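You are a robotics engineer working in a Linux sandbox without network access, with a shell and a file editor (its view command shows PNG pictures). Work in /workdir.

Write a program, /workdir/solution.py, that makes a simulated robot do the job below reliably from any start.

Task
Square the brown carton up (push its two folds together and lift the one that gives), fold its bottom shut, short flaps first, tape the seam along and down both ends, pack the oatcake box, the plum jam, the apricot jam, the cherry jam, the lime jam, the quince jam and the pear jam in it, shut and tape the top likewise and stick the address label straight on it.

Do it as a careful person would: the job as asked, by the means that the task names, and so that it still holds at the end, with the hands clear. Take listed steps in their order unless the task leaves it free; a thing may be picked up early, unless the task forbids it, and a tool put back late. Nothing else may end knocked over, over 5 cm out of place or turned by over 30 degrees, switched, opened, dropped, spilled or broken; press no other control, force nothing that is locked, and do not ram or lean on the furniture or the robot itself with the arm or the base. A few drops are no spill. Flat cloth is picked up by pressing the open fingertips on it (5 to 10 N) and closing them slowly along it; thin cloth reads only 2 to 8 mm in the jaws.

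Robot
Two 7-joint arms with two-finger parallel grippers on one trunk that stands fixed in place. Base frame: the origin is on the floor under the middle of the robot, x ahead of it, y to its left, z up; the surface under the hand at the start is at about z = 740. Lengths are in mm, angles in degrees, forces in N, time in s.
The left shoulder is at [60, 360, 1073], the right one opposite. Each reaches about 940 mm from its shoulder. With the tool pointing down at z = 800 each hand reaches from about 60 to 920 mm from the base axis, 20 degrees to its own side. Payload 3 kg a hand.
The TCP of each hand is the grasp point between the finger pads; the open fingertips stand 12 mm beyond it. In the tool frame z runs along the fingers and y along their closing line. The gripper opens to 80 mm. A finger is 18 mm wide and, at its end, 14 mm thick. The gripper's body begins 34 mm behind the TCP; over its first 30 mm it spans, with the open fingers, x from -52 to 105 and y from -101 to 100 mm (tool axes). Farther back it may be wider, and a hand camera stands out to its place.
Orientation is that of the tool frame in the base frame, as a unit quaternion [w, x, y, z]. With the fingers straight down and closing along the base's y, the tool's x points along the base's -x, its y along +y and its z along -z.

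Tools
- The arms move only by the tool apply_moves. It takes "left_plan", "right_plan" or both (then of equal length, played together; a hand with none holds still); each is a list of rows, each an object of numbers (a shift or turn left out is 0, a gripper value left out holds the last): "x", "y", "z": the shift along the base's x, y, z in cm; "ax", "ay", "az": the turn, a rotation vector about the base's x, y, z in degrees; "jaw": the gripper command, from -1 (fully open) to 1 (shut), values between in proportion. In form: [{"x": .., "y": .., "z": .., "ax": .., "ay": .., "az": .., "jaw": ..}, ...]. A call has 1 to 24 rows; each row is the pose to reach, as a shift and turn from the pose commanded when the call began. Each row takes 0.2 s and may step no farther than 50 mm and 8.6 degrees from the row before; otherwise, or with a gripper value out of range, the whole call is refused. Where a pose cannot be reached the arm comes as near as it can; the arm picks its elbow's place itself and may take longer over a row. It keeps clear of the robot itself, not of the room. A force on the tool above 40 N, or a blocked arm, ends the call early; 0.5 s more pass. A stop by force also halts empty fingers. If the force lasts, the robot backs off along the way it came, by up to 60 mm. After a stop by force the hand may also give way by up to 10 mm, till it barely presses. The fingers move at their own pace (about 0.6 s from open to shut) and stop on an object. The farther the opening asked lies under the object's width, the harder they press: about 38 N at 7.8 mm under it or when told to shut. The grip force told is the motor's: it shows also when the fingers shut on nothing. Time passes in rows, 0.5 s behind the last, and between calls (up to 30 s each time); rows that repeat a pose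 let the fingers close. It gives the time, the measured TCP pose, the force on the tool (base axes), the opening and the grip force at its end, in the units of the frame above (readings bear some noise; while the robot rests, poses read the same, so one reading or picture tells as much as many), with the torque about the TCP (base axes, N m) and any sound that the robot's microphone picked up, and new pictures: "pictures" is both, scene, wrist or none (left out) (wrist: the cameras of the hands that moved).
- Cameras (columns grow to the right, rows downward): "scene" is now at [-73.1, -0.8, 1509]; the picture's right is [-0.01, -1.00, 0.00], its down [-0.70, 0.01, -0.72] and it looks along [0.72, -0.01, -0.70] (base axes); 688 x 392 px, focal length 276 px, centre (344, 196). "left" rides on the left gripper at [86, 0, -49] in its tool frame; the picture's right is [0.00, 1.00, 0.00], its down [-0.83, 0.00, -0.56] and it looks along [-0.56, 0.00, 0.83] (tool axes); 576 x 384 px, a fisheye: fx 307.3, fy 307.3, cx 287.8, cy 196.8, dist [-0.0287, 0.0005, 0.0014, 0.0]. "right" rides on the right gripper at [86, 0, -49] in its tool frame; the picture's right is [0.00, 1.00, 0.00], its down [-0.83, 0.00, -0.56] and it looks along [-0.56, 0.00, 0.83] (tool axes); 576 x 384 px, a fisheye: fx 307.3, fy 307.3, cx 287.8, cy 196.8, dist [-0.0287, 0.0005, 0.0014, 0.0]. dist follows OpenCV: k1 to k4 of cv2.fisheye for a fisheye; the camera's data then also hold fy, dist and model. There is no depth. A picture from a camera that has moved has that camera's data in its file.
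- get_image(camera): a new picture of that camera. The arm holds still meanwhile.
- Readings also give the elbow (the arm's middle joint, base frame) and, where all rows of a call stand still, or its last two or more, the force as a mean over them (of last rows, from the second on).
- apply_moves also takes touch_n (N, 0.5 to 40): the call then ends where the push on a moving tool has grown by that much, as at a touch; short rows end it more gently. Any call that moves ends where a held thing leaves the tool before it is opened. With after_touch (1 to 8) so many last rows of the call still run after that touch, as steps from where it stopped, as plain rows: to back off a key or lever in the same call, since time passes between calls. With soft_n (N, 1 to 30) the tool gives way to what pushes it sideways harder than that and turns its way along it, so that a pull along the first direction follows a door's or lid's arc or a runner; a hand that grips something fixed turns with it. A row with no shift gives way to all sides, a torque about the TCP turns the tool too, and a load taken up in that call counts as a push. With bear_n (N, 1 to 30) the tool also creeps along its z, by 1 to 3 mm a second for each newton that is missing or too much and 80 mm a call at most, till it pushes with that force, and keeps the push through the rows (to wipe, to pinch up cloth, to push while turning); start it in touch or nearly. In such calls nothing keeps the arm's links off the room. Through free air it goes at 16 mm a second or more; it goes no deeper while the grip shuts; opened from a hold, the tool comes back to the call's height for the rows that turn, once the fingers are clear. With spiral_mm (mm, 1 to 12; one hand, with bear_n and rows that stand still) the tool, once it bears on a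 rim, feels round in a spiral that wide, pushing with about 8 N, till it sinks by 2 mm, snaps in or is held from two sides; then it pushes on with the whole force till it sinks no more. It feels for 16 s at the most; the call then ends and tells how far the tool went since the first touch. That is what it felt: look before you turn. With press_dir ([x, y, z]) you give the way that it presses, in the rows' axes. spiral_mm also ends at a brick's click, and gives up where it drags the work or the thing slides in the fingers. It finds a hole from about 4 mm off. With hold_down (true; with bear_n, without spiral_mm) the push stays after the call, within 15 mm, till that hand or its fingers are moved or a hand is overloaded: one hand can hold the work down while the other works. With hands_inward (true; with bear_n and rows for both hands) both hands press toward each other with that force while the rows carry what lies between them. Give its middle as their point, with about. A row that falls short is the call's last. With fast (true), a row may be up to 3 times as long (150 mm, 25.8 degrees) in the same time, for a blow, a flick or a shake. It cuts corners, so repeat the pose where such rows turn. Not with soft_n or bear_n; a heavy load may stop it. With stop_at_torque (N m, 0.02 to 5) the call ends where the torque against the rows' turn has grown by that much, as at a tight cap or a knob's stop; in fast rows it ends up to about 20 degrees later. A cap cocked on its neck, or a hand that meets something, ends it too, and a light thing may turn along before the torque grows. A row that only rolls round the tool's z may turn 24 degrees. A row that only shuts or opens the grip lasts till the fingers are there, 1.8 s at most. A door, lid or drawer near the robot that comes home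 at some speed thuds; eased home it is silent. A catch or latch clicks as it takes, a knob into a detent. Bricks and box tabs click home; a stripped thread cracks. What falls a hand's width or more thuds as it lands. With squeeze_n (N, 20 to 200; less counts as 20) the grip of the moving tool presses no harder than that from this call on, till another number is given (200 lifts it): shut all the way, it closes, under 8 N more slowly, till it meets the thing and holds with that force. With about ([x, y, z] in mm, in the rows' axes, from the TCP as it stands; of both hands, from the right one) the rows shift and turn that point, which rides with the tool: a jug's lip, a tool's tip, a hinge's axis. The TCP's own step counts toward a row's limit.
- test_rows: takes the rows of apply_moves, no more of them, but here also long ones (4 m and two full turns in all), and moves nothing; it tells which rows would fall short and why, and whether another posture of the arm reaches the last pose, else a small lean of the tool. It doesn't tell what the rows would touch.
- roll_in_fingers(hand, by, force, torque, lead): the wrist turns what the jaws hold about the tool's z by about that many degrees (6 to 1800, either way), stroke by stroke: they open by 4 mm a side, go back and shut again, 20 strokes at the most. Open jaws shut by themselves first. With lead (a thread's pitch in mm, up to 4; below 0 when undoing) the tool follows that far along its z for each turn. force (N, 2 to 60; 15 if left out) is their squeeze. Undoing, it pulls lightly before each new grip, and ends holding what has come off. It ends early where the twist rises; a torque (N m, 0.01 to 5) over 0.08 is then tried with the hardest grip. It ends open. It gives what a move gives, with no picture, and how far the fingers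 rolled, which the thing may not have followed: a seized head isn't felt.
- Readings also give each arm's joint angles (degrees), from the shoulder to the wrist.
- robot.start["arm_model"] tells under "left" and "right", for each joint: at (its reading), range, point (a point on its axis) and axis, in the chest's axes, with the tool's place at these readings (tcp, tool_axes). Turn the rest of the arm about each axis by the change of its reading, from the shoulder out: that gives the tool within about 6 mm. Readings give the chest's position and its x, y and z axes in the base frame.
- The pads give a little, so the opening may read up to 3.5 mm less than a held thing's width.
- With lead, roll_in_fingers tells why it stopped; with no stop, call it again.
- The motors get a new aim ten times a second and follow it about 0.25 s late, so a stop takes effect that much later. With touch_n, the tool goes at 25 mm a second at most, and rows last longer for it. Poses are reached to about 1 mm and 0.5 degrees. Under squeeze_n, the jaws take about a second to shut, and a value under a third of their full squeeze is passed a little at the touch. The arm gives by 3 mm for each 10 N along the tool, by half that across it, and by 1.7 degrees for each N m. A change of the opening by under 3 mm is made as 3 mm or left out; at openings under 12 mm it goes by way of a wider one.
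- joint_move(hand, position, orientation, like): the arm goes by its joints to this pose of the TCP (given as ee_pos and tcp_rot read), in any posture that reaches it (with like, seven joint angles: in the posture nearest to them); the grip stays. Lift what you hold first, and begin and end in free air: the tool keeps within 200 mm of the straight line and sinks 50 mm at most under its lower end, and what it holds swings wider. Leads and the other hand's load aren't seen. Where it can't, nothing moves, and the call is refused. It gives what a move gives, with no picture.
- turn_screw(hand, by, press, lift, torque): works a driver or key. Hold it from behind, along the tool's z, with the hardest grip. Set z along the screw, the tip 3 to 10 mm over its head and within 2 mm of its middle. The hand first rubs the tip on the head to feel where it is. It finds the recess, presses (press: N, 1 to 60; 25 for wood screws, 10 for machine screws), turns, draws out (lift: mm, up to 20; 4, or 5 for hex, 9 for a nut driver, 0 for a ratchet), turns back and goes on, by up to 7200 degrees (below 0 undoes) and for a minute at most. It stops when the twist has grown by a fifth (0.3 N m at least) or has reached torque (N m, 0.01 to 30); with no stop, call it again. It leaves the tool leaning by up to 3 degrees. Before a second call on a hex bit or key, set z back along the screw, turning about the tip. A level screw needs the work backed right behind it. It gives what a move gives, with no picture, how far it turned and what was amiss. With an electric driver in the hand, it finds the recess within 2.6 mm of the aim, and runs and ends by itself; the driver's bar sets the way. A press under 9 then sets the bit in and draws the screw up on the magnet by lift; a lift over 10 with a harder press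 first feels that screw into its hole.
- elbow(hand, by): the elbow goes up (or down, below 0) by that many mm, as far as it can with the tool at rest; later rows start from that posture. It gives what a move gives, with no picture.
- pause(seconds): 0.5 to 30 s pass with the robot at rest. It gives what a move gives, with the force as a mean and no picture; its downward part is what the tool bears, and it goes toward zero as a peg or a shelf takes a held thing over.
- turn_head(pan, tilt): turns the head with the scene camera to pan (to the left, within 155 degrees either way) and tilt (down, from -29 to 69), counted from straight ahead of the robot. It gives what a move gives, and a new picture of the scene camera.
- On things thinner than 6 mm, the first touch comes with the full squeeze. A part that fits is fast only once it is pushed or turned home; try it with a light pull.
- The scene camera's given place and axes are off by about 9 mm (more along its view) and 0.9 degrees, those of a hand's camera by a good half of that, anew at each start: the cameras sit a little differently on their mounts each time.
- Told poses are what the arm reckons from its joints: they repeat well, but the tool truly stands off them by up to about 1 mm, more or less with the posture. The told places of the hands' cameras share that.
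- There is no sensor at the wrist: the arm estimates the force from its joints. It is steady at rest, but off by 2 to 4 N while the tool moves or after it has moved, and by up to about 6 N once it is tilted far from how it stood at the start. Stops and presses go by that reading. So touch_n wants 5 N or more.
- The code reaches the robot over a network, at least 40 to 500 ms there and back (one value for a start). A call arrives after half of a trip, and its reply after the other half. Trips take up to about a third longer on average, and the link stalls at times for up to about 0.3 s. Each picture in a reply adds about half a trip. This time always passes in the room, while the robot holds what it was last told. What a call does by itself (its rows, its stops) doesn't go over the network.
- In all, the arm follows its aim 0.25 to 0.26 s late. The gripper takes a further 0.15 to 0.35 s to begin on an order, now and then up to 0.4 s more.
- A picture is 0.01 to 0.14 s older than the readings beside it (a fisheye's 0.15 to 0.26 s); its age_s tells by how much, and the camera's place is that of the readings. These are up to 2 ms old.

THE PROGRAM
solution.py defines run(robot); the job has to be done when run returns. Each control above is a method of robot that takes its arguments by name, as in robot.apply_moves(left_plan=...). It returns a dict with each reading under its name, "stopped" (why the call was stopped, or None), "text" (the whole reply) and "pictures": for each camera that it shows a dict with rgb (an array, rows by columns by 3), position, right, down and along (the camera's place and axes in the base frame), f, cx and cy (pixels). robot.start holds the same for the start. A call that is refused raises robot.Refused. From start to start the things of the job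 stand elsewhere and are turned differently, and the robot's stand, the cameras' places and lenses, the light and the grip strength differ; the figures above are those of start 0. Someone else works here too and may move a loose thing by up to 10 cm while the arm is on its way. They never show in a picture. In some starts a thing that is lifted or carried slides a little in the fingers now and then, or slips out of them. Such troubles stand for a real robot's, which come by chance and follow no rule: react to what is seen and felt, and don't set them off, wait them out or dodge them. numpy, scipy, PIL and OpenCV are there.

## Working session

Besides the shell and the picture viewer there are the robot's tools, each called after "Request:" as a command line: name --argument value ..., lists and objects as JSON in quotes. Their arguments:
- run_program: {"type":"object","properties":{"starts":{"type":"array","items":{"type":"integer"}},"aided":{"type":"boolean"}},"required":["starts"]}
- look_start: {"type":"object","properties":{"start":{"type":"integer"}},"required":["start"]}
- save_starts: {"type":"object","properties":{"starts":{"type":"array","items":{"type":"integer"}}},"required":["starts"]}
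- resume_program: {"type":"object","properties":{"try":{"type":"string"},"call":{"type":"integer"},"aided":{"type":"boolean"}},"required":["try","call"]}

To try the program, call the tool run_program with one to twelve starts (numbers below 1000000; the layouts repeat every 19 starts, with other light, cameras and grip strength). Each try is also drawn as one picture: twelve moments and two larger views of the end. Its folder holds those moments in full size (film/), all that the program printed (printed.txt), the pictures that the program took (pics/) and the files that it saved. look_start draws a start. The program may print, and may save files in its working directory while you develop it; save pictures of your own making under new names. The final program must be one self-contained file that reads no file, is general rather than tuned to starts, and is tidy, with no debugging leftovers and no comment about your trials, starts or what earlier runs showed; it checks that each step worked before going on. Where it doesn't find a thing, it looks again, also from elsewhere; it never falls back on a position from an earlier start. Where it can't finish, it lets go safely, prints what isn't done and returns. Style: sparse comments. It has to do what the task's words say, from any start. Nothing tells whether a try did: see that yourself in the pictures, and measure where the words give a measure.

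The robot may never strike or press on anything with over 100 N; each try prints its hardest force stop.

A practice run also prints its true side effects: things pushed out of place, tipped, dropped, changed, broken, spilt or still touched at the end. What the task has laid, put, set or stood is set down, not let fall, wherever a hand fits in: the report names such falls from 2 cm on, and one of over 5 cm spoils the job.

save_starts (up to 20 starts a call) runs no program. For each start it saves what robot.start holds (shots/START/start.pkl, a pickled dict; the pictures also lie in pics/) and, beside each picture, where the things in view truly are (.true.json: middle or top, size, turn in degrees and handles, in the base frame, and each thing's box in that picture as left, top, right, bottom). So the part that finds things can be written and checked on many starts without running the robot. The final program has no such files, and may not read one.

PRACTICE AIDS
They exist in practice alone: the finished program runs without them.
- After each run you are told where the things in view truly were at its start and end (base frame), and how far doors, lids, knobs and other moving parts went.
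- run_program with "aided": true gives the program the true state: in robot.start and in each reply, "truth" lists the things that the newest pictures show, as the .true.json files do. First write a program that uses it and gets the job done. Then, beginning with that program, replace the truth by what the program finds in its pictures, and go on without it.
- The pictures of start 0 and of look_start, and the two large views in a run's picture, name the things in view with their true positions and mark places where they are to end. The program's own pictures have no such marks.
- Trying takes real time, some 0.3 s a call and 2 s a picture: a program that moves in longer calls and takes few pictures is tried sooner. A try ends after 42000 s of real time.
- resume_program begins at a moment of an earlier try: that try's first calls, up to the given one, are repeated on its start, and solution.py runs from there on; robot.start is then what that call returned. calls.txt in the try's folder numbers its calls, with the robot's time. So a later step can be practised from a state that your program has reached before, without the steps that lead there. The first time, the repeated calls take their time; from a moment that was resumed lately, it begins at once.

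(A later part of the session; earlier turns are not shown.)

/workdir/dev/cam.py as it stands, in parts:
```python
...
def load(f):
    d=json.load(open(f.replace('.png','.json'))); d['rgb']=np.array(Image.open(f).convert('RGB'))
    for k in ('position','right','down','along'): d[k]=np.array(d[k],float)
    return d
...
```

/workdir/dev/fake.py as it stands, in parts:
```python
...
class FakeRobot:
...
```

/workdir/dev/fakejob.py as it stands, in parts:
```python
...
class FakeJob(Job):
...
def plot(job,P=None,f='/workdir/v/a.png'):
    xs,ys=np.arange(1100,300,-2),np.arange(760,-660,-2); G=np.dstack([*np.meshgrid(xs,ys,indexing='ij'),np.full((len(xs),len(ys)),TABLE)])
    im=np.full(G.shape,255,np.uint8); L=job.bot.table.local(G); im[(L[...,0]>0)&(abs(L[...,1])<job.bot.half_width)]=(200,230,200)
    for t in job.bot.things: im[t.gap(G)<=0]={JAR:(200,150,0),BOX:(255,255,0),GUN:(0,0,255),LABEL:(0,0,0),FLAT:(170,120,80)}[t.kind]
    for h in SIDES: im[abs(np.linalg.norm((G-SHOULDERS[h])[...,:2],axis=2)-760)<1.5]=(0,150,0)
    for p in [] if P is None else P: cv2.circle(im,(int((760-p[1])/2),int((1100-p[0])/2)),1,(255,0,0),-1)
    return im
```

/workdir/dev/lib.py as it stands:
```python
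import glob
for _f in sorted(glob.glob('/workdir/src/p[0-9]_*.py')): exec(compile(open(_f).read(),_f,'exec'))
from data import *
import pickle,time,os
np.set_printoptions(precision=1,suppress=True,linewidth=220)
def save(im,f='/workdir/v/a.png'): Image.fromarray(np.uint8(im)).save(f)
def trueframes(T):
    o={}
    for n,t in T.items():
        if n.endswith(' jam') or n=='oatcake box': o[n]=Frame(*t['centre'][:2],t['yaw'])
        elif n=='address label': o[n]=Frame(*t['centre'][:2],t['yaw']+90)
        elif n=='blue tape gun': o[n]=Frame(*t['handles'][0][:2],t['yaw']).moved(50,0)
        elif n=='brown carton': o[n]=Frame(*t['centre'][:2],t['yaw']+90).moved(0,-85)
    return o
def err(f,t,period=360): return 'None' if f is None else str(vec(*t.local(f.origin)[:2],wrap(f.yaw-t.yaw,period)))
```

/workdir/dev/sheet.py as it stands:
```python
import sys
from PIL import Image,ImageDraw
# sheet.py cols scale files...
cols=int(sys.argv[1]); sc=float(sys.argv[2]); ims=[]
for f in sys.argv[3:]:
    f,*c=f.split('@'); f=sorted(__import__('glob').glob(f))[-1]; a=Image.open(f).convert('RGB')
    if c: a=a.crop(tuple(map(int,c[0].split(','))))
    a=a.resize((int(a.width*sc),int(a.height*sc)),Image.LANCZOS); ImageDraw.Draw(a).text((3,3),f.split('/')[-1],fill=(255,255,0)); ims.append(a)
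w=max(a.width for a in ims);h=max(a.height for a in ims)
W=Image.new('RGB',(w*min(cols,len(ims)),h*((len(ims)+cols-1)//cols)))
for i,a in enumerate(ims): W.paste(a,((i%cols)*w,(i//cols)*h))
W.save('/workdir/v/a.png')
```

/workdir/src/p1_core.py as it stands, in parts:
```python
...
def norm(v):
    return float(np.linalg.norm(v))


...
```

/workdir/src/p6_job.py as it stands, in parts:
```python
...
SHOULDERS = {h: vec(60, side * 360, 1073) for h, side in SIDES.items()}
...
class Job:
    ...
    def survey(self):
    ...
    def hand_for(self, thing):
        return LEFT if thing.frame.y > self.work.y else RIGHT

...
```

```bash
cd /workdir/dev; cat fakejob.py; sed -n 1,200p fake.py; cat t8.py
```

```text
import lib
def _req(c,m):
    if not c and any(k in m for k in ('safe way','out of reach','no place','no room')): raise Trouble(m)
lib.require=_req
class FakeJob(Job):
    carton=None
    def view(s,hand): s.robot.t+=.5; return None
    def survey(s):
        b=s.bot; T={}
        for m in [int(x) for x in os.listdir('/workdir/shots') if int(x)%19==s.n]: T.update(layout(m))
        F=trueframes(T)
        for k,d in (('left wall',-120),('back wall',85)):
            if 'brown carton '+k in T: W=T['brown carton '+k]; F['brown carton']=Frame(*W['centre'][:2],wrap(bearing(W['axis'])-180)).moved(0,d)
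        G={3:(861,-356,-1),7:(879,-380,-7),11:(946,-294,22),13:(835,-279,13),14:(856,-295,4)}.get(s.n,(834,-371+(100 if s.n in(4,8) else 0),10))
        F['blue tape gun']=Frame(*G).moved(-43,-17)
        b.table,b.half_width=find_table([View(p,table_colour(p),np.zeros(6)) for p in s.robot.start['pictures'].values()])
        for x,y,z,yaw,pitch in SURVEY: b.travel({h:[(vec(x,k*y,z),Rz(k*yaw)@Ry(pitch)@DOWN,80)] for h,k in SIDES.items()},b.table)
        s.box,s.label,s.gun,s.carton=(Thing(k,F[n]) for k,n in((BOX,'oatcake box'),(LABEL,'address label'),(GUN,'blue tape gun'),(FLAT,'brown carton')))
        s.label.frame=s.label.frame.moved(0,0,wrap(s.label.frame.yaw,180)-s.label.frame.yaw); s.carton.frame=Frame(s.carton.frame.x,s.carton.frame.y,wrap(s.carton.frame.yaw))
        jars=[]
        for n in JAMS: t=Thing(JAR,Frame(F[n+' jam'].x,F[n+' jam'].y,0)); t.name=n+' jam'; jars.append(t)
        b.things=[s.box,s.label,s.gun,s.carton]+jars; s.goods=[s.box]+jars; s.settle()
    def refind(s,thing,*a):
        s.robot.target=thing
        for h in SIDES: s.robot.minw[h]={JAR:49,BOX:39,GUN:22}.get(thing.kind,0)
        return True
    def look_over(s): s.bot.travel({h:[(vec(40,k*310,1050),DOWN,80)] for h,k in SIDES.items()},s.bot.table)
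    def fit_carton(s,views,shape,angles): return s.carton.frame,angles
    def put_on_table(s,*a,**k): s.puts=getattr(s,'puts',0)+1; return Job.put_on_table(s,*a,**k)
def why(b,hand,q,skip):
    P,r=b.arms[hand].links(q[None]); o={'slack%d'%np.minimum(q-b.arms[hand].low,b.arms[hand].high-q).argmin():3*b.arms[hand].slack(q[None])[0],'trunk':np.hypot(P[0,:,0],P[0,:,1]).min()-190,'table':(P[0,:,2]-TABLE-r).min(),'wall':((b.half_width+15-abs(b.table.local(P)[0,:,1]))-r).min()}
    for t in [t for t in b.things if t is not skip]: g=t.gap(P)[0]-r; o[t.name+str(g.argmin())]=g.min()
    k=min(o,key=o.get); return k,round(o[k])
def explain(b,hand,path,skip=None):
    m,top,entry,_,Q=b.plan(hand,path,None,skip); onward=densify([entry]+path); Q=b.postures(hand,*entry[:2]); o=f'{hand} plan {m:.0f} from {b.aim[hand][0]} q {b.joints(hand)} entry {entry[0]} room {b.room_along(hand,[top]+swing(hand,top,entry)):.0f} n={len(Q)}'
    if len(Q):
        M=b.trace(hand,Q,onward,skip)[1]; q=Q[M.argmax()]; o+=f' best {M.max():.0f} {q}'; w=[]
        for i,x in enumerate(onward): q,miss=b.arms[hand].follow(q[None],*x[:2]); q=q[0]; w.append((why(b,hand,q,skip)[::-1],i,round(miss[0])))
        o+=f' {min(w)} of {len(onward)} miss {max(x[2] for x in w)}'
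    return o
_travel=Pilot.travel
def travel(b,paths,frame=BASE,like=None,skip=None):
    try: return _travel(b,paths,frame,like,skip)
    except Trouble as e:
        raise Trouble(str(e)+''.join('\n      '+explain(b,h,[frame.pose(*w) for w in p],skip) for h,p in paths.items()))
Pilot.travel=travel
_choose=Job.choose
def choose(s,hand,options,thing):
    c=_choose(s,hand,options,thing)
    if c is None and len(options)<=4:
        for f,g in options[:2]:
            p,R,o=f.pose(*g)
            s.robot.warn.insert(0,f"CHOOSE {thing.name} room{s.bot.room_along(hand,[(p+UP*z,R) for z in (0,20,50,100)],opening=o,skip=thing):.0f} stretch{norm(p-210*R[:,2]-SHOULDERS[hand]):.0f} "+explain(s.bot,hand,[f.pose(*offset(g,0,0,z)) for z in (45,0,45)]))
    return c
FakeJob.choose=choose
if os.environ.get('V'):
  _t2=Pilot.travel
  def travel2(b,paths,frame=BASE,like=None,skip=None):
    for h,p in paths.items():
        w=b.plan(h,[frame.pose(*x) for x in p],like,skip)
        if w.arc or len(w.postures):
            import lib; A=lib.AMPLE; lib.AMPLE=-999; m0=b.plan(h,[frame.pose(*x) for x in p],None,skip).margin; lib.AMPLE=A
            print(h[0],'arc' if w.arc else 'JM ',b.robot.where()[-40:],'%.0f->%.0f'%(m0,w.margin),b.joints(h).round(),w.postures[0].round() if len(w.postures) else len(w.arc))
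    return _t2(b,paths,frame,like,skip)
  Pilot.travel=travel2

def plot(job,P=None,f='/workdir/v/a.png'):
    xs,ys=np.arange(1100,300,-2),np.arange(760,-660,-2); G=np.dstack([*np.meshgrid(xs,ys,indexing='ij'),np.full((len(xs),len(ys)),TABLE)])
    im=np.full(G.shape,255,np.uint8); L=job.bot.table.local(G); im[(L[...,0]>0)&(abs(L[...,1])<job.bot.half_width)]=(200,230,200)
    for t in job.bot.things: im[t.gap(G)<=0]={JAR:(200,150,0),BOX:(255,255,0),GUN:(0,0,255),LABEL:(0,0,0),FLAT:(170,120,80)}[t.kind]
    for h in SIDES: im[abs(np.linalg.norm((G-SHOULDERS[h])[...,:2],axis=2)-760)<1.5]=(0,150,0)
    for p in [] if P is None else P: cv2.circle(im,(int((760-p[1])/2),int((1100-p[0])/2)),1,(255,0,0),-1)
    return im
# offline kinematic dry run of the whole job on a saved layout
from lib import *
import sys,traceback
class Refused(Exception): pass
class FakeRobot:
    Refused=Refused
    def __init__(s,n):
        s.start=pickle.load(open(f'/workdir/shots/{n}/start.pkl','rb')); s.st={k:v for k,v in s.start.items() if k!='pictures'}
        ch=vec(*s.start['chest position']); s.arms={h:Arm(s.start['arm_model'][h],ch) for h in SIDES}
        s.q={h:vec(*s.st[h+'_joint angles'])[None] for h in SIDES}; s.aim={}
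        for h in SIDES:
            w,x,y,z=s.st[h+'_tcp_rot']; s.aim[h]=vec(*s.st[h+'_ee_pos']),Rotation.from_quat([x,y,z,w]).as_matrix()
        s.t=0; s.n=0; s.job=None; s.minw={h:0 for h in SIDES}; s.warn=[]
    def out(s,text=''):
        for h in SIDES:
            p,R=s.aim[h]; x,y,z,w=Rotation.from_matrix(R).as_quat()
            s.st[h+'_ee_pos']=list(p); s.st[h+'_tcp_rot']=[w,x,y,z]; s.st[h+'_joint angles']=list(s.q[h][0])
        s.n+=1; return {**s.st,'text':text,'stopped':None,'pictures':{}}
    def where(s): return '>'.join(f'{x.name}:{x.lineno}' for x in traceback.extract_stack() if 'p6_' in x.filename and x.name!='<lambda>')
    def apply_moves(s,left_plan=None,right_plan=None,**o):
        text=''; plans={h:p for h,p in ((LEFT,left_plan),(RIGHT,right_plan)) if p}; base=dict(s.aim); n=len(next(iter(plans.values()))); assert 1<=n<=24
        for i in range(n):
            for h,plan in plans.items():
                r=plan[i]; p=base[h][0]+10*vec(r['x'],r['y'],r['z']); R=turn(vec(r['ax'],r['ay'],r['az']))@base[h][1]
                assert norm(p-s.aim[h][0])<50.01 and norm(rotvec(R@s.aim[h][1].T))<8.61,'row too long'
                s.q[h],miss=s.arms[h].follow(s.q[h],p,R,4); s.aim[h]=p,R
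                if miss[0]>8: s.warn.append(f'miss {miss[0]:.0f} {h} {s.where()}')
                m=s.job.bot.margin(h,s.q[h],s.job.carton)[0]
                if m<0: s.warn.append(f'links {m:.0f} {h} {s.where()}')
                s.st[h+'_gripper_width']=max(40*(1-r['jaw']),s.minw[h] if r['jaw']>.99 else 0)
            P={h:s.aim[h][0]+hand_points(s.st[h+'_gripper_width'])@s.aim[h][1].T for h in SIDES}
            d=np.linalg.norm(P[LEFT][:,None]-P[RIGHT],axis=2).min()
            if d<12: s.warn.append(f'hands {d:.0f} {s.where()}')
            for h in plans:
                for t in s.job.bot.things:
                    if t is not s.job.carton and t is not s.target and t.gap(P[h]).min()<3: s.warn.append(f'near {t.name} {t.gap(P[h]).min():.0f} {h} {s.where()}')
        s.t+=.2*n+.8; return s.out(text)
    def joint_move(s,hand,position,orientation,like):
        w,x,y,z=orientation; s.aim[hand]=vec(*position),Rotation.from_quat([x,y,z,w]).as_matrix()
        s.q[hand],_=s.arms[hand].follow(vec(*like)[None],*s.aim[hand],10); s.t+=5; s.jm=getattr(s,'jm',0)+1; return s.out()
    def pause(s,seconds): s.t+=seconds; return s.out()
    target=None
def layout(n):
    T={}
    for f in glob.glob(f'/workdir/shots/{n}/pics/*.true.json'):
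        for t in json.load(open(f))['things']: T[t['name']]=t
    return T
exec(open('/workdir/dev/fakejob.py').read())
def dry(n,last=99):
    r=FakeRobot(n); job=FakeJob(r); r.job=job; job.n=n; res=[]
    for i,(name,step) in enumerate(job.steps()):
        if i>last: break
        t=time.time()
        try: step()
        except Exception as e:
            res.append(f"FAIL {name} {'>'.join(f'{x.name}:{x.lineno}' for x in traceback.extract_tb(e.__traceback__)[1:])} {e}"); break
    seen={}
    for w in r.warn: seen.setdefault(' '.join(x for x in w.split() if not x.lstrip('-').isdigit()),w)
    return f"{n}: t={r.t:.0f} calls={r.n} jm={getattr(r,'jm',0)} moved={getattr(job,'puts',0)} "+'\n    '.join(res+list(seen.values())[:8])
if __name__=='__main__':
    from multiprocessing import Pool
    ns=list(map(int,sys.argv[1:])) or range(19)
    with Pool(min(len(ns),os.cpu_count())) as p:
        for o in p.imap(dry,ns): print(o,flush=True)
from fake import *
def rnd(q): return ' '.join('%d'%v for v in np.ravel(q))
class Stop(Exception): pass
def upto(n,cond):
    r=FakeRobot(n); job=FakeJob(r); r.job=job; job.n=n; ob=job.begin
    def begin(legs,*a,**k):
        if cond(legs,a): job.args=a; raise Stop
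        return ob(legs,*a,**k)
    job.begin=begin
    try:
        for name,step in job.steps(): step()
    except Stop: return job
if __name__=='__main__':
  job=upto(3,lambda l,a:l is taping_legs); b=job.bot; h=RIGHT
  path=[job.carton.frame.pose(*w) for w in sum(taping_legs(-1,*job.args),[])]
  like=vec(61, 4, -42, 139, -156, 53, -4)
  w=b.plan(h,path,like,job.carton); print('q',rnd(b.joints(h)),w.margin,w.top[0],w.entry[0],len(w.arc),[rnd(q) for q in w.postures])
  q,_=b.trace(h,b.joints(h)[None],densify([b.aim[h],w.top])); onward=densify([w.entry]+path)
  fl=swing(h,w.top,w.entry); t,m=b.trace(h,q,fl); print('straight',rnd(t),m,b.trace(h,t,onward,job.carton)[1])
  for Q in w.postures[:3]:
    bt=q+(Q-q)*np.linspace(0,1,11)[1:,None]; p,R,_,_=b.arms[h].forward(bt); arc=densify([w.top]+list(zip(p,R)))
    t,m=b.trace(h,q,arc); print('arc',rnd(t),m,b.trace(h,t,onward,job.carton)[1],b.room_along(h,arc),b.apart(h,p,R).min())
  for a,r in zip(p,R): print(a,r[:,2])
  Q=b.postures(h,*w.entry[:2]); M=b.trace(h,Q,onward,job.carton)[1]
  for k in np.argsort(-M)[:40:3]: print(rnd(Q[k]),round(M[k]))
```

```bash
cd /workdir/dev; cat > t13.py <<'P'
from fake import *
ims=[]
for n in range(19):
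    r=FakeRobot(n); job=FakeJob(r); r.job=job; job.n=n; job.survey(); b=job.bot; d=lambda f:(round(f.x),round(f.y),round(f.yaw))
    print(n,'table',d(b.table),'flat',d(job.carton.frame),'label',d(job.label.frame),'gun',d(job.gun.frame),'far',max(round(norm((t.frame.origin-SHOULDERS[job.hand_for(t)])[:2])) for t in job.goods))
    im=plot(job); cv2.putText(im,str(n),(5,40),0,1.4,(255,0,0),2); ims.append(cv2.resize(im,None,fx=.55,fy=.55,interpolation=cv2.INTER_AREA))
ims.append(ims[0]*0)
save(np.vstack([np.hstack(ims[i:i+4]) for i in range(0,20,4)]))
P
OMP_NUM_THREADS=1 python3 t13.py
```

```text
0 table (528, -13, -1) flat (720, -15, 0) label (845, 295, 0) gun (795, -395, 10) far 705
1 table (525, 10, 0) flat (705, -35, 0) label (845, 295, 0) gun (795, -395, 10) far 704
2 table (510, -18, 0) flat (720, -15, 0) label (845, 295, 0) gun (795, -395, 10) far 702
3 table (523, 1, -1) flat (689, -8, 0) label (940, 268, 9) gun (818, -372, -1) far 734
4 table (521, 17, 0) flat (720, 35, 0) label (825, 400, 6) gun (795, -295, 10) far 745Traceback (most recent call last):
  File "<string>", line 43, in travel
  File "/workdir/src/p3_pilot.py", line 125, in travel
    require(way.margin > -5, 'no safe way for the arm')
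    ~~~~~~~^^^^^^^^^^^^^^^^^^^^^^^^^^^^^^^^^^^^^^^^^^^^
  File "<string>", line 3, in _req
lib.Trouble: no safe way for the arm

During handling of the above exception, another exception occurred:

Traceback (most recent call last):
  File "/workdir/dev/t13.py", line 4, in <module>
    r=FakeRobot(n); job=FakeJob(r); r.job=job; job.n=n; job.survey(); b=job.bot; d=lambda f:(round(f.x),round(f.y),round(f.yaw))
                                                        ~~~~~~~~~~^^
  File "<string>", line 17, in survey
  File "<string>", line 45, in travel
lib.Trouble: no safe way for the arm
      left plan 20 from [ 233.2  488.5 1080. ] q [-20.9 -70.2 -12.6 167.2 -11.9  82.7  22.3] entry [ 367.2  512.1 1040. ] room 211 n=46 best 56 [-32.6 -33.6   2.6 155.3  10.3  61.4  65.4] ((56, 'slack3'), 0, 0) of 2 miss 0
      right plan -1609 from [ 665.    71.9 1080. ] q [ 34.3  39.    2.   60.1  -1.3  80.9 -10. ] entry [ 683.8  206.6 1040. ] room 211 n=0
```

View /workdir/v/a.png

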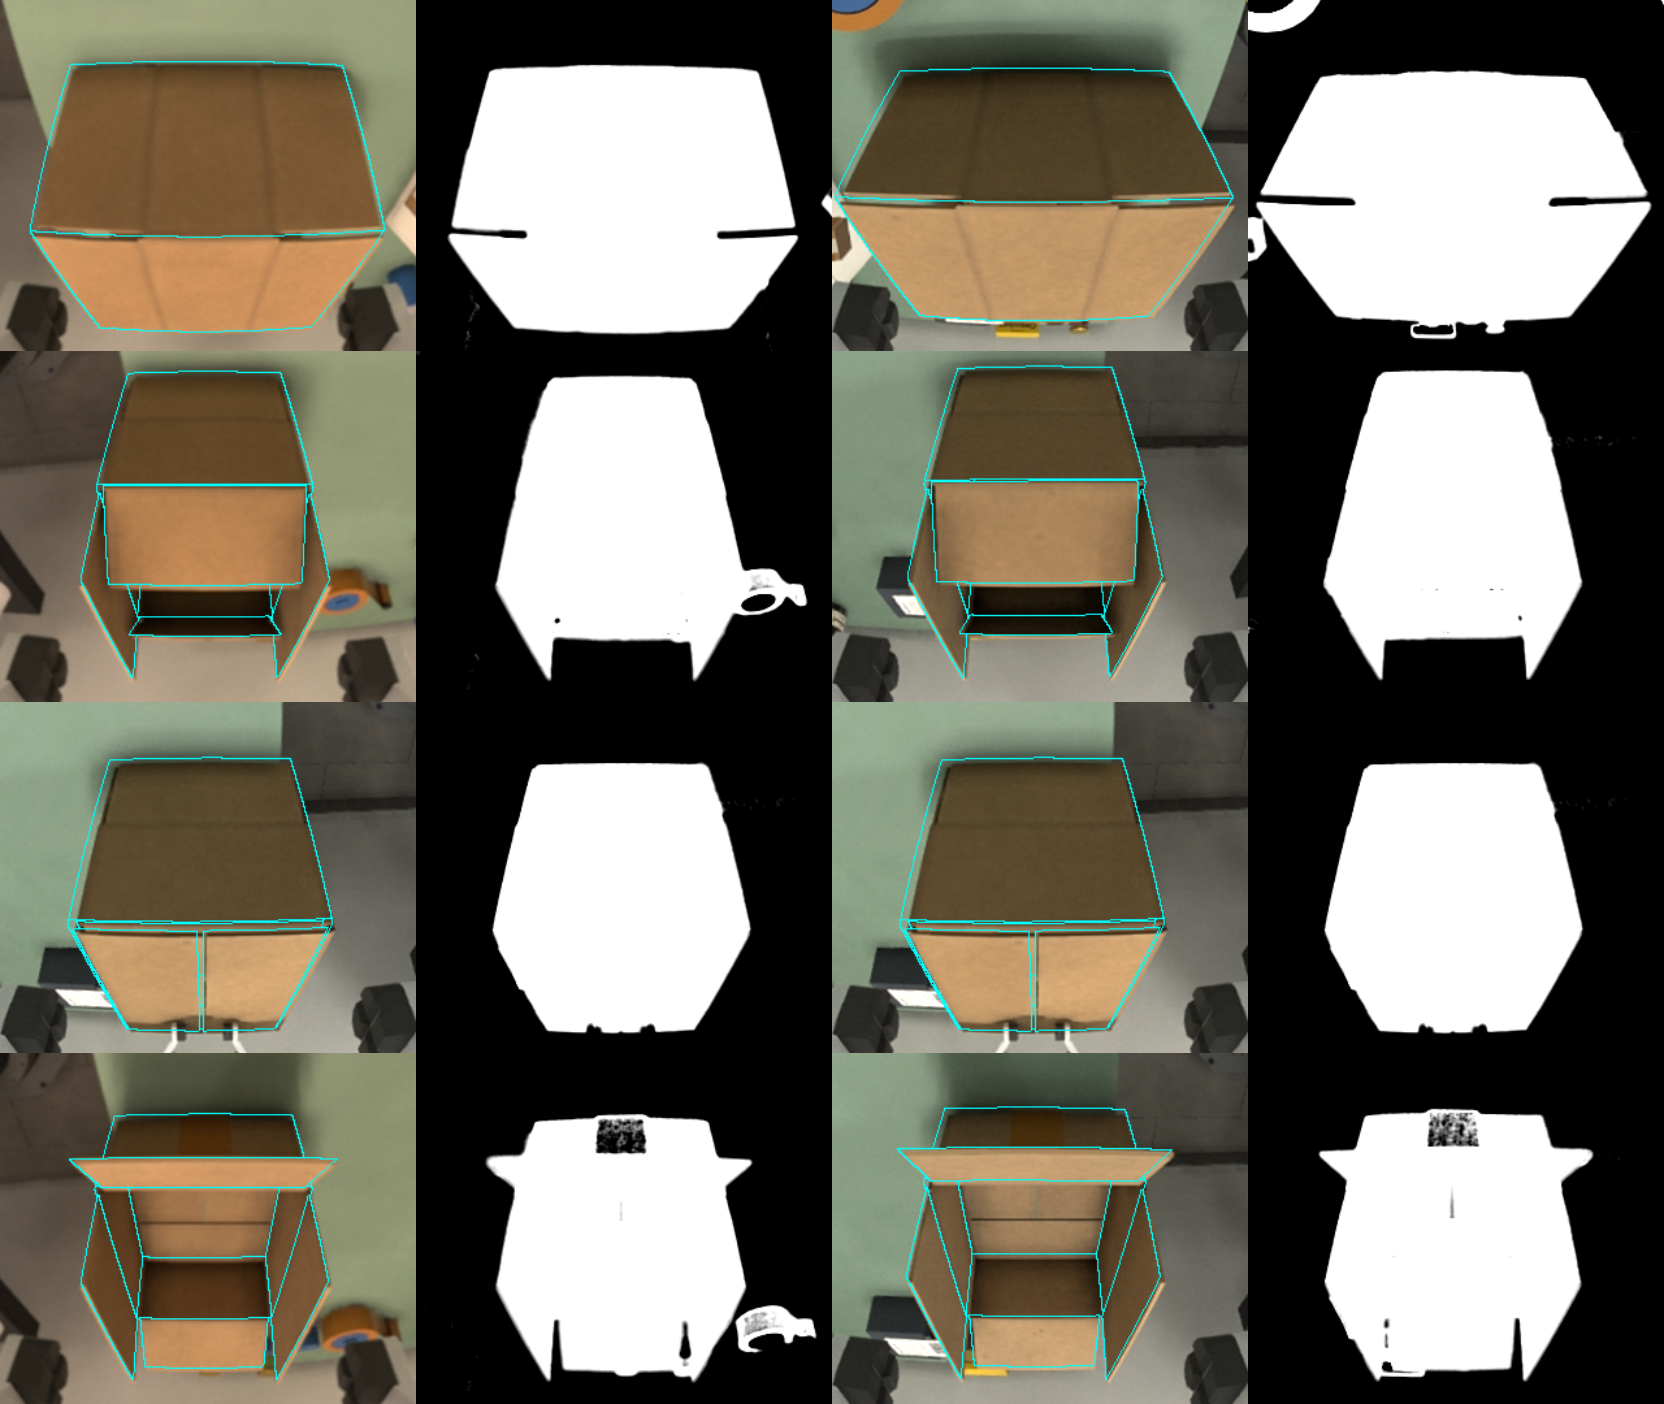

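```bash
cd /workdir/dev; sed -i 's/^ims=\[\]/ims=[]; import fake; fake.SURVEY=[]/' t13.py; sed -i 's/xs,ys=np.arange(1100,300,-2),np.arange(760,-660,-2)/xs,ys=np.arange(1200,200,-2),np.arange(760,-660,-2)/; s/int((1100-p\[0\])/int((1200-p[0])/' fakejob.py; sed -i 's/fx=.55,fy=.55/fx=.45,fy=.45/' t13.py; OMP_NUM_THREADS=1 python3 t13.py
```

```text
0 table (528, -13, -1) flat (720, -15, 0) label (845, 295, 0) gun (795, -395, 10) far 705
1 table (525, 10, 0) flat (705, -35, 0) label (845, 295, 0) gun (795, -395, 10) far 704
2 table (510, -18, 0) flat (720, -15, 0) label (845, 295, 0) gun (795, -395, 10) far 702
3 table (523, 1, -1) flat (689, -8, 0) label (940, 268, 9) gun (818, -372, -1) far 734
4 table (521, 17, 0) flat (720, 35, 0) label (825, 400, 6) gun (795, -295, 10) far 745
5 table (435, 266, 46) flat (647, 503, 40) label (444, 736, 40) gun (795, -395, 10) far 842
6 table (515, -7, 0) flat (720, -15, 0) label (845, 295, 0) gun (795, -395, 10) far 721
7 table (492, -7, 0) flat (704, -24, -2) label (892, 294, 29) gun (834, -392, -7) far 739
8 table (521, 86, -1) flat (720, 85, 0) label (845, 395, 0) gun (795, -295, 10) far 662
9 table (521, -7, 0) flat (720, -15, 0) label (845, 295, 0) gun (795, -395, 10) far 638
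10 table (525, 20, 0) flat (720, -15, 0) label (845, 295, 0) gun (795, -395, 10) far 759
11 table (565, 87, 0) flat (704, 108, -3) label (931, 382, 6) gun (912, -326, 22) far 738
12 table (525, -10, 0) flat (720, -15, 0) label (845, 295, 0) gun (795, -395, 10) far 868
13 table (490, 75, 0) flat (697, 95, 23) label (877, 376, -8) gun (797, -305, 13) far 900
14 table (490, 30, 0) flat (683, 36, -2) label (865, 324, -5) gun (814, -315, 4) far 666
15 table (565, 33, -1) flat (713, 23, 12) label (941, 284, 13) gun (795, -395, 10) far 726
16 table (520, -20, 0) flat (720, -15, 0) label (845, 295, 0) gun (795, -395, 10) far 873
17 table (520, 50, 0) flat (680, 38, 5) label (908, 235, 4) gun (795, -395, 10) far 675
18 table (530, -25, 0) flat (721, -8, 8) label (849, 312, -3) gun (795, -395, 10) far 762
```

View /workdir/v/a.png

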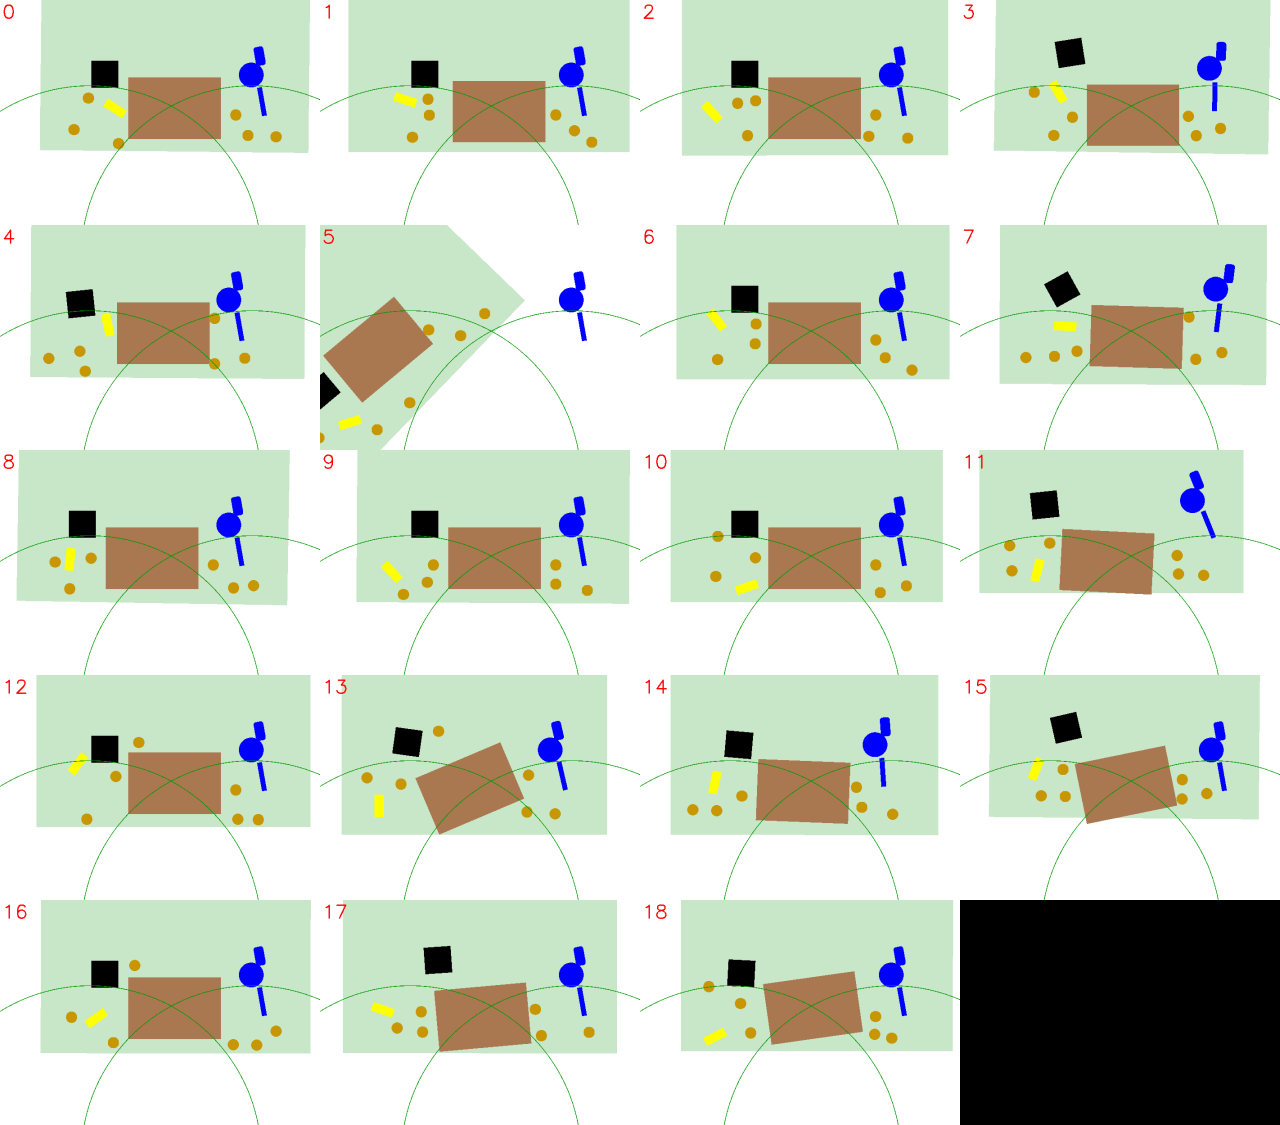

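```bash
cd /workdir; grep -rhoE "stopped in row [0-9]+ \([a-z]+ hand\): [^;\"(]*" runs/*/log.jsonl runs/*/printed.txt runs/*/calls.txt 2>/dev/null | sed -E 's/row [0-9]+ \([a-z]+ hand\)//; s/[0-9]+/N/g' | sort | uniq -c | sort -rn | head; grep -rhoE "heard: [a-z, ]*" runs/*/log.jsonl | tr -d ',' | tr ' ' '\n' | sort | uniq -c; grep -rh -o ".\{80\}left the.\{160\}" runs/06*/ --include=*.txt --include=*.jsonl | head -3; python3 dev/lg.py 070_start0 151 191 | cut -c1-150; python3 dev/sheet.py 3 1 runs/068_start0/p307_left.png runs/068_start0/p308_right.png runs/070_start0/p191_right.png
```

```text
     88 stopped in : the force on the tool changed by as much as was asked
     40 stopped in : the force on the tool passed its limit at N N 
      5 stopped in : the arm was blocked
      3 stopped in : the arm was blocked 
      1 stopped in : the held thing left the tool
     15 heard:
     26 rip
      2 snap
      1 thud
151 apply begin:1249>travel:707>play:231 l[622 67 1050]F[1 0 -2]w80 r[597 -251 1097]F[-1 0 -1]w80 
152 apply tape:1330>play:231 l[622 68 998]F[1 1 -2]w80 r[597 -250 1097]F[-1 0 -1]w80 
153 apply tape:1331>play:231 l[624 67 944]F[3 0 9]w39 r[597 -250 1097]F[0 0 0]w80 
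154 apply inspect:1037>travel:707>play:231 l[624 67 944]F[3 0 8]w39 r[594 -250 1036]F[-1 -1 0]w80 
155 get_i tape:1332>inspect:1038>view:977  
155 CARTON bottom 1 guess (617.5, -1.0, -5.4) [90, 90, 90, 90] got (618.1, -1.5, -5.1) [90, 90, 90, 90] true (618.1, -1.5, -5.1) [90, 90, 90, 90] [89.
156 apply pick:1070>travel:707>play:231 l[624 67 944]F[3 0 8]w39 r[794 -396 813]F[0 0 0]w56 
157 get_i take_gun:1209>pick:1071>view:977  
157 refind tape gun True moved 0.5 err [0.1 0.  0.1]
158 apply take_gun:1209>pick:1079>play:231 l[624 67 944]F[2 1 10]w39 r[795 -396 799]F[0 0 0]w56 
159 apply pick:1080>feel:263>play:231 l[624 67 944]F[2 1 9]w39 r[795 -396 769]F[-1 0 0]w56 
160 apply pick:1080>grip:257>play:231 l[624 67 944]F[3 0 8]w39 r[795 -396 769]F[0 0 2]w22 
161 apply pick:1086>shift:253>play:231 l[624 67 944]F[3 0 9]w39 r[795 -396 857]F[0 0 -5]w22 
162 apply begin:1249>travel:702>play:231 l[624 67 944]F[3 0 8]w39 r[743 -354 1062]F[-1 -2 -4]w22 
163 apply begin:1249>travel:702>play:231 l[624 67 944]F[3 1 8]w39 r[600 -212 1178]F[-1 -3 -4]w22 
164 joint travel:704>take_posture:716>reposture:281 l[624 67 944]F[4 0 8]w39 r[600 -212 1179]F[-1 -2 -4]w22 
165 apply begin:1249>travel:707>play:231 l[624 67 944]F[3 0 9]w39 r[600 -212 1179]F[-1 -2 -4]w22 
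166 apply tape:1337>play:231 l[624 67 944]F[3 0 9]w39 r[598 -222 1051]F[-2 -3 -4]w22 
167 apply tape:1339>play:231 l[624 67 944]F[3 1 9]w39 r[602 -190 1051]F[-2 -8 -4]w22 
168 apply tape:1340>play:231 l[624 67 943]F[3 0 8]w39 r[603 -165 1119]F[-1 -4 -2]w22 heard: rip, rip
169 apply press:275>shift:253>play:231 l[624 67 943]F[3 0 8]w39 r[603 -166 1118]F[-1 -4 1]w22 heard: rip
170 apply press:275>shift:253>play:231 l[624 67 943]F[4 0 8]w39 r[603 -166 1118]F[-2 -3 4]w22 
171 apply tape:1342>play:231 l[624 67 943]F[3 0 8]w39 r[612 -68 1118]F[-1 -5 4]w22 heard: rip, rip, rip
172 apply tape:1343>play:231 l[623 68 952]F[2 1 -2]w40 r[612 -68 1118]F[-1 -4 4]w22 
173 apply tape:1344>play:231 l[608 413 1229]F[1 1 -2]w80 r[612 -68 1118]F[-2 -4 4]w22 
174 apply tape:1345>play:231 l[608 412 1229]F[1 1 -1]w80 r[629 112 1108]F[-2 -4 10]w22 heard: rip, rip
175 apply tape:1345>play:231 l[609 412 1229]F[0 1 -2]w80 r[643 269 1041]F[-2 -2 -2]w22 heard: rip, rip, rip, rip
176 apply tape:1346>play:231 l[612 -52 962]F[2 2 0]w80 r[643 269 1042]F[-2 -1 0]w22 
177 apply tape:1347>play:231 l[613 -52 942]F[0 4 8]w80 r[643 269 1042]F[-1 -1 0]w22 
178 apply tape:1348>play:231 l[613 -52 942]F[0 0 7]w80 r[643 284 975]F[-1 4 -4]w22 heard: rip, rip
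179 apply tape:1349>play:231 l[613 -53 942]F[0 -1 7]w80 r[643 275 1023]F[-2 -3 -4]w22 heard: snap
180 apply tape:1350>play:231 l[612 442 1249]F[3 0 -1]w80 r[643 274 1024]F[0 -2 -5]w22 
181 apply tape:1351>play:231 l[612 441 1248]F[1 1 0]w80 r[608 -121 1235]F[-1 -2 -4]w22 
182 apply put:1095>travel:707>play:231 l[612 442 1248]F[0 2 -1]w80 r[704 -262 1040]F[-1 -2 -4]w22 
183 apply put:1095>travel:707>play:231 l[612 442 1249]F[0 2 0]w80 r[794 -396 856]F[0 0 -5]w22 
184 apply put:1098>feel:263>play:231 l[612 442 1248]F[1 2 0]w80 r[794 -396 769]F[-2 0 -2]w22 row 19 (right hand): changed by as much as was asked
185 apply put:1102>grip:257>play:231 l[612 442 1249]F[1 2 0]w80 r[794 -396 769]F[-1 1 0]w36 
186 apply put:1105>shift:253>play:231 l[612 442 1248]F[1 2 0]w80 r[794 -396 799]F[-1 0 -1]w36 
187 apply put:1106>shift:253>play:231 l[612 442 1248]F[1 2 0]w80 r[794 -396 862]F[0 0 -2]w36 
188 apply inspect:1037>travel:702>play:231 l[640 249 1036]F[1 3 1]w80 r[794 -396 862]F[-1 0 0]w36 
189 apply inspect:1037>travel:707>play:231 l[639 249 1036]F[1 1 -1]w80 r[596 -250 1037]F[0 -1 -1]w80 
190 get_i tape:1353>inspect:1038>view:977  
191 get_i tape:1353>inspect:1038>view:977  
191 CARTON bottom 2 guess (618.1, -1.5, -5.1) [90, 90, 90, 90] got (617.0, -2.0, -5.2) [90, 90, 90, 90] true (617.0, -2.0, -5.2) [90, 90, 90, 90] [89.
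191 STEP 6 turning it over wall 479
```

View /workdir/v/a.png

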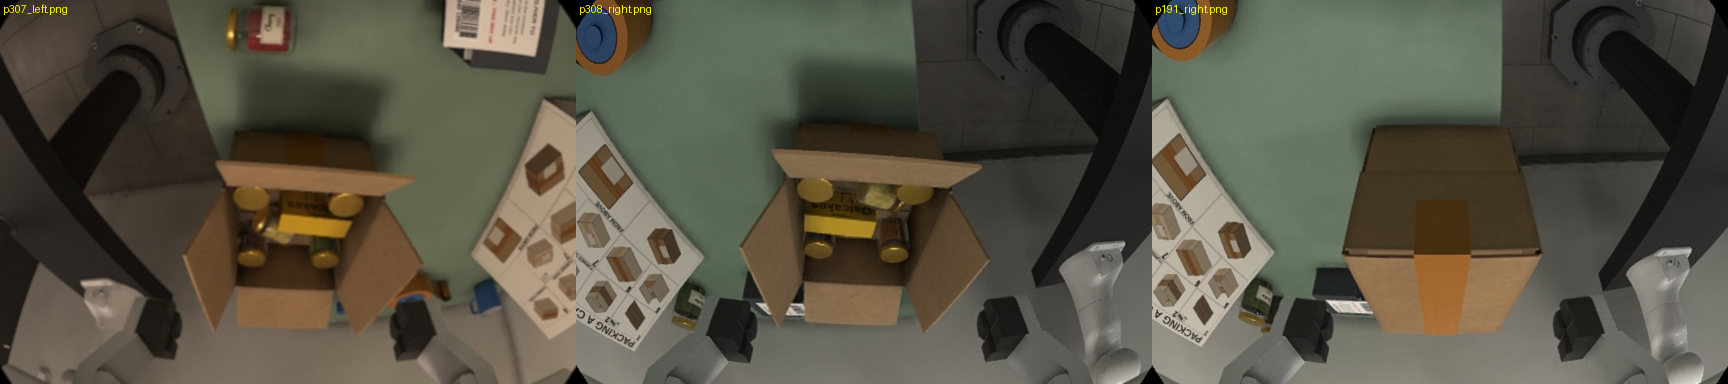

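```bash
cd /workdir; python3 - <<'P'
import json,glob
for f in glob.glob('shots/0/pics/*.true.json'):
    for t in json.load(open(f))['things']:
        if 'label' in t['name'] or 'stand' in t['name']: print(t)
P
grep -n -i -A32 "def label" runs/063_start0/solution.py | cut -c1-220 | head -70; cat runs/063_start0/printed.txt | cut -c1-220 | tail -32; ls runs/063_start0 runs/063_start0/pics | tr '\n' ' '
```

```text
{'name': 'address label', 'centre': [845.0, 295.0, 815.0], 'size': [76.0, 114.0, 0.0], 'yaw': -90.0, 'tilt': 0, 'foot_top_z': [814.0, 816.0], 'box': [262, 153, 285, 170]}
{'name': 'address label', 'centre': [845.0, 295.0, 815.0], 'size': [76.0, 114.0, 0.0], 'yaw': -90.0, 'tilt': 0, 'foot_top_z': [814.0, 816.0], 'box': [538, 221, 583, 269]}
{'name': 'address label', 'centre': [845.0, 295.0, 815.0], 'size': [76.0, 114.0, 0.0], 'yaw': -90.0, 'tilt': 0, 'foot_top_z': [814.0, 816.0], 'box': [270, 235, 322, 286]}
  note: right hand out of reach, approached as far as the arm can: row 11 (row 11: the arm is stretched; short by 7.0 mm and 0.0 degrees)
  off right [-3.  -5.8  1.1] 0.5 [ 23.4  79.5  29.4  25.6   2.9  53.4 -58.8]
at [798.1 296.3 828.1] F [0.8 1.4 0.5] w 39.7 [[845.0, 295.0, 815.0], -90.0, 0, [814.0, 816.0]] [ 16.  49. -14. 106. -11. -19. -68.] 
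shut [799.2 296.1 834.2] F [0.5 2.2 9.1] w 3.2 [[855.0, 295.0, 823.0], -90.0, 0, [815.0, 831.0]] [ 16.  49. -15. 106. -10. -19. -68.] 
10 [790.5 296.1 843.4] F [3.5 1.6 5.5] w 0.3 [[837.0, 295.0, 840.0], -91.0, 43, [815.0, 865.0]] [ 17.  46. -15. 108. -11. -20. -68.] 
130 [758.5 296.  958.2] F [ 0.8  2.  -0.8] w 0.0 [[797.0, 295.0, 909.0], -90.0, 55, [864.0, 954.0]] [ 19.  27. -16. 120. -14. -11. -68.] 
over [681.7  41.3 975.8] F [ 1.8  0.9 -1.7] w 0.0 [[680.0, 2.0, 925.0], 178.0, 56, [880.0, 971.0]] [ -38.   59.   71.  103.  -17.   38. -157.] 
92 [681.9  40.9 937.6] F [ 2.7  0.6 -1.6] w 0.0 [[680.0, 0.0, 889.0], 178.0, 52, [845.0, 933.0]] [ -36.   62.   68.  104.  -18.   35. -158.] 
80 [682.1  47.8 925.6] F [ 1.9 -0.6 -1.8] w 0.0 [[680.0, 0.0, 883.0], 178.0, 43, [845.0, 921.0]] [ -37.   63.   67.  104.  -18.   34. -159.] 
55 [682.9  64.  900.5] F [ 1.3 -0.5 -0.9] w 0.0 [[680.0, 10.0, 870.0], 178.0, 26, [845.0, 896.0]] [ -38.   64.   66.  104.  -19.   33. -161.] 
32 [682.9  74.  878.2] F [ 2.2 -3.3 -2. ] w 0.0 [[680.0, 18.0, 859.0], 178.0, 0, [845.0, 873.0]] [ -38.   66.   64.  105.  -18.   32. -164.] 
21 [682.9  80.  868.5] F [-1.2  1.4  1.2] w 1.6 [[680.0, 21.0, 854.0], 178.0, 2, [845.0, 863.0]] [ -38.   66.   63.  105.  -18.   32. -164.] 
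open [682.8  79.6 869.4] F [ 2.7  0.3 -2.9] w 12.5 [[680.0, 23.0, 852.0], 178.0, 2, [845.0, 860.0]] [ -38.   66.   63.  105.  -18.   32. -164.] 
  note: the left forearm leant on something, up to 39 N / hardest press of base, trunk or arm so far: 39 N
back [682.4 104.1 866.5] F [ 2.6  0.9 -2.3] w 12.5 [[680.0, 24.0, 845.0], 178.0, 0, [845.0, 845.0]] [ -41.   66.   64.  106.  -19.   34. -166.] the left forearm leant on something, up to 39 N / hardest press of base, tru
  note: the left forearm leant on something, up to 44 N / hardest press of base, trunk or arm so far: 43 N / stopped in row 1 (left hand): the arm was blocked (forearm on something outside); the commanded pose is now the
STOP t 868.5 | l [681.  102.9 867.7] F[ 1.7  0.5 -2.2] w12.5 | r [ 729.5 -110.4  928.8] F[ 0.6  1.2 -0.9] w80.0
   T: C [726, -11, 792] y-91 t90 ftf=90.0 ktf=90.0 kw=90.1 ltf=89.7 lw=89.9 rtf=89.7 rw=89.9
runs/063_start0: calls.txt film film.png pics printed.txt solution.py  runs/063_start0/pics: 544_right.json 544_right.png 546_right.json 546_right.png 548_right.json 548_right.png 550_right.json 550_right.png 553_right.json 553_right.png 555_right.json 555_right.png 557_right.json 557_right.png 559_right.json 559_right.png 561_right.json 561_right.png 563_right.json 563_right.png 566_right.json 566_right.png 568_right.json 568_right.png 570_scene.json 570_scene.png 
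```

```bash
cd /workdir; tail -42 runs/063_start0/solution.py | cut -c1-250; python3 dev/sheet.py 4 0.9 runs/063_start0/pics/{546,548,550,553,557,561,563,568}_right.png
```

```text
    p,R=b.meas(R_); print(tag,'roller',p+R@ROLLER,'F',b.force(R_),'w',b.width(R_),'L',b.force(L),b.q(R_).round())
def tape(b,top):
    c=seam(b); fetch(b,(745,-404,769),10)
    G=lambda y,z,r:gun((c[0],c[1]+y,top+z),r)
    b.go(R_,A(640,-300,1100))
    b.jm(R_,*G(-160,70,5),like=(61,4,-42,139,-156,53,-4)); rep(b,'ready')
    b.go(R_,*G(-160,-55,8)); b.go(R_,*G(-142,-55,8),step=8,hold=2); rep(b,'near')
    b.go(R_,*G(-132,-55,8),step=3,hold=2); rep(b,'wall')
    b.go(R_,*G(-132,-6,8),step=8)
    b.path({R_:[G(-135,4,8),G(-134,11,8),G(-128,15,8),G(-114,15,8),G(-112,11.5,8)]},step=4,hold=2); rep(b,'round')
    b.go(R_,*G(-10,11.5,8),step=8,hold=2); rep(b,-10)
    b.by(L,(0,0,12),step=4); b.path({L:[(b.cmd[L][0]+A(0,30,40),crossR(1)),(A(630,260,top+150),crossR(1,20)),(A(600,400,top+300),crossR(1,10))]},jaw={L:-1})
    b.path({R_:[G(30,11,-25),G(100,10,-66),G(118,10,-66)]},step=8,astep=4,hold=2); rep(b,118)
    R=crossR(1,10); p=A(c[0],c[1]-45,top)-R@A(9,0,12)
    b.go(L,A(646,10,top+300),R); b.go(L,p+A(0,0,200)); b.go(L,p+A(0,0,20),step=25); b.go(L,p-A(0,0,6),step=5,hold=2); rep(b,'held')
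    b.path({R_:[G(124+12*sn(a),12*cs(a),-66) for a in (0,20,45,70,90)]+[G(130,-6,-66)]},step=4,hold=2); rep(b,'round')
    b.go(R_,*G(130,-57,-66),step=6,hold=2); rep(b,'down')
    b.go(R_,*G(130,-57,-36),astep=3,hold=2); rep(b,'cut')
    b.go(R_,*G(170,-57,-45),step=8)
    b.by(L,(0,0,120)); b.go(L,A(640,0,top+300)); b.go(L,A(600,430,top+320))
    b.go(R_,*G(170,100,-30)); b.go(R_,*G(-250,100,0)); state(b,'away')
    putgun(b,(745,-404,769),10); b.tr('gun')
def lab(b,tag):
    b.pic('right'); t=[t for t in b.truth if t['name']=='address label']
    print(tag,b.meas(L)[0],'F',b.force(L),'w',b.width(L),t and [t[0][k] for k in ('centre','yaw','tilt','foot_top_z')],b.q(L).round(),b.notes())
def labR(p,yaw=0): return Rz(yaw)@tool((cs(p),0,-sn(p)),(0,1,0))
def run(robot):
    b=Bot(robot); b.by(L,(0,0,120))
    fly(b,{R_:campose((770,60,900),(810,295,825),(0,0,1))})
    R=labR(45); p=A(798.5,295,828)
    fly(b,{L:(p-R[:,2]*60+A(0,0,100),R)},jaw={L:jw(40)}); b.go(L,p+A(-40,0,0)); b.go(L,p,step=8,hold=1); lab(b,'at')
    b.jaw(L,1,n=2,squeeze_n=20); lab(b,'shut')
    b.go(L,p+A(-10,0,10),step=4,hold=1); lab(b,'10')
    b.go(L,p+A(-40,0,130),step=15,hold=1); lab(b,'130')
    fly(b,{R_:campose((760,-200,900),(680,40,860),(0,0,1))})
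    R=labR(45,-92); e=A(680,-25,845); u=A(cs(88),sn(88),0)
    fly(b,{L:(e+u*65+A(0,0,130),R)}); lab(b,'over')
    for d,z in ((65,92),(72,80),(88,55),(100,32),(104,21)):
        b.go(L,e+u*d+A(0,0,z),step=5,hold=1); lab(b,z)
    b.jaw(L,jw(12),n=2); lab(b,'open')
    b.by(L,u*30,step=5,hold=1); lab(b,'back')
    b.by(L,(0,30,60),step=15,hold=1); lab(b,'away')
```

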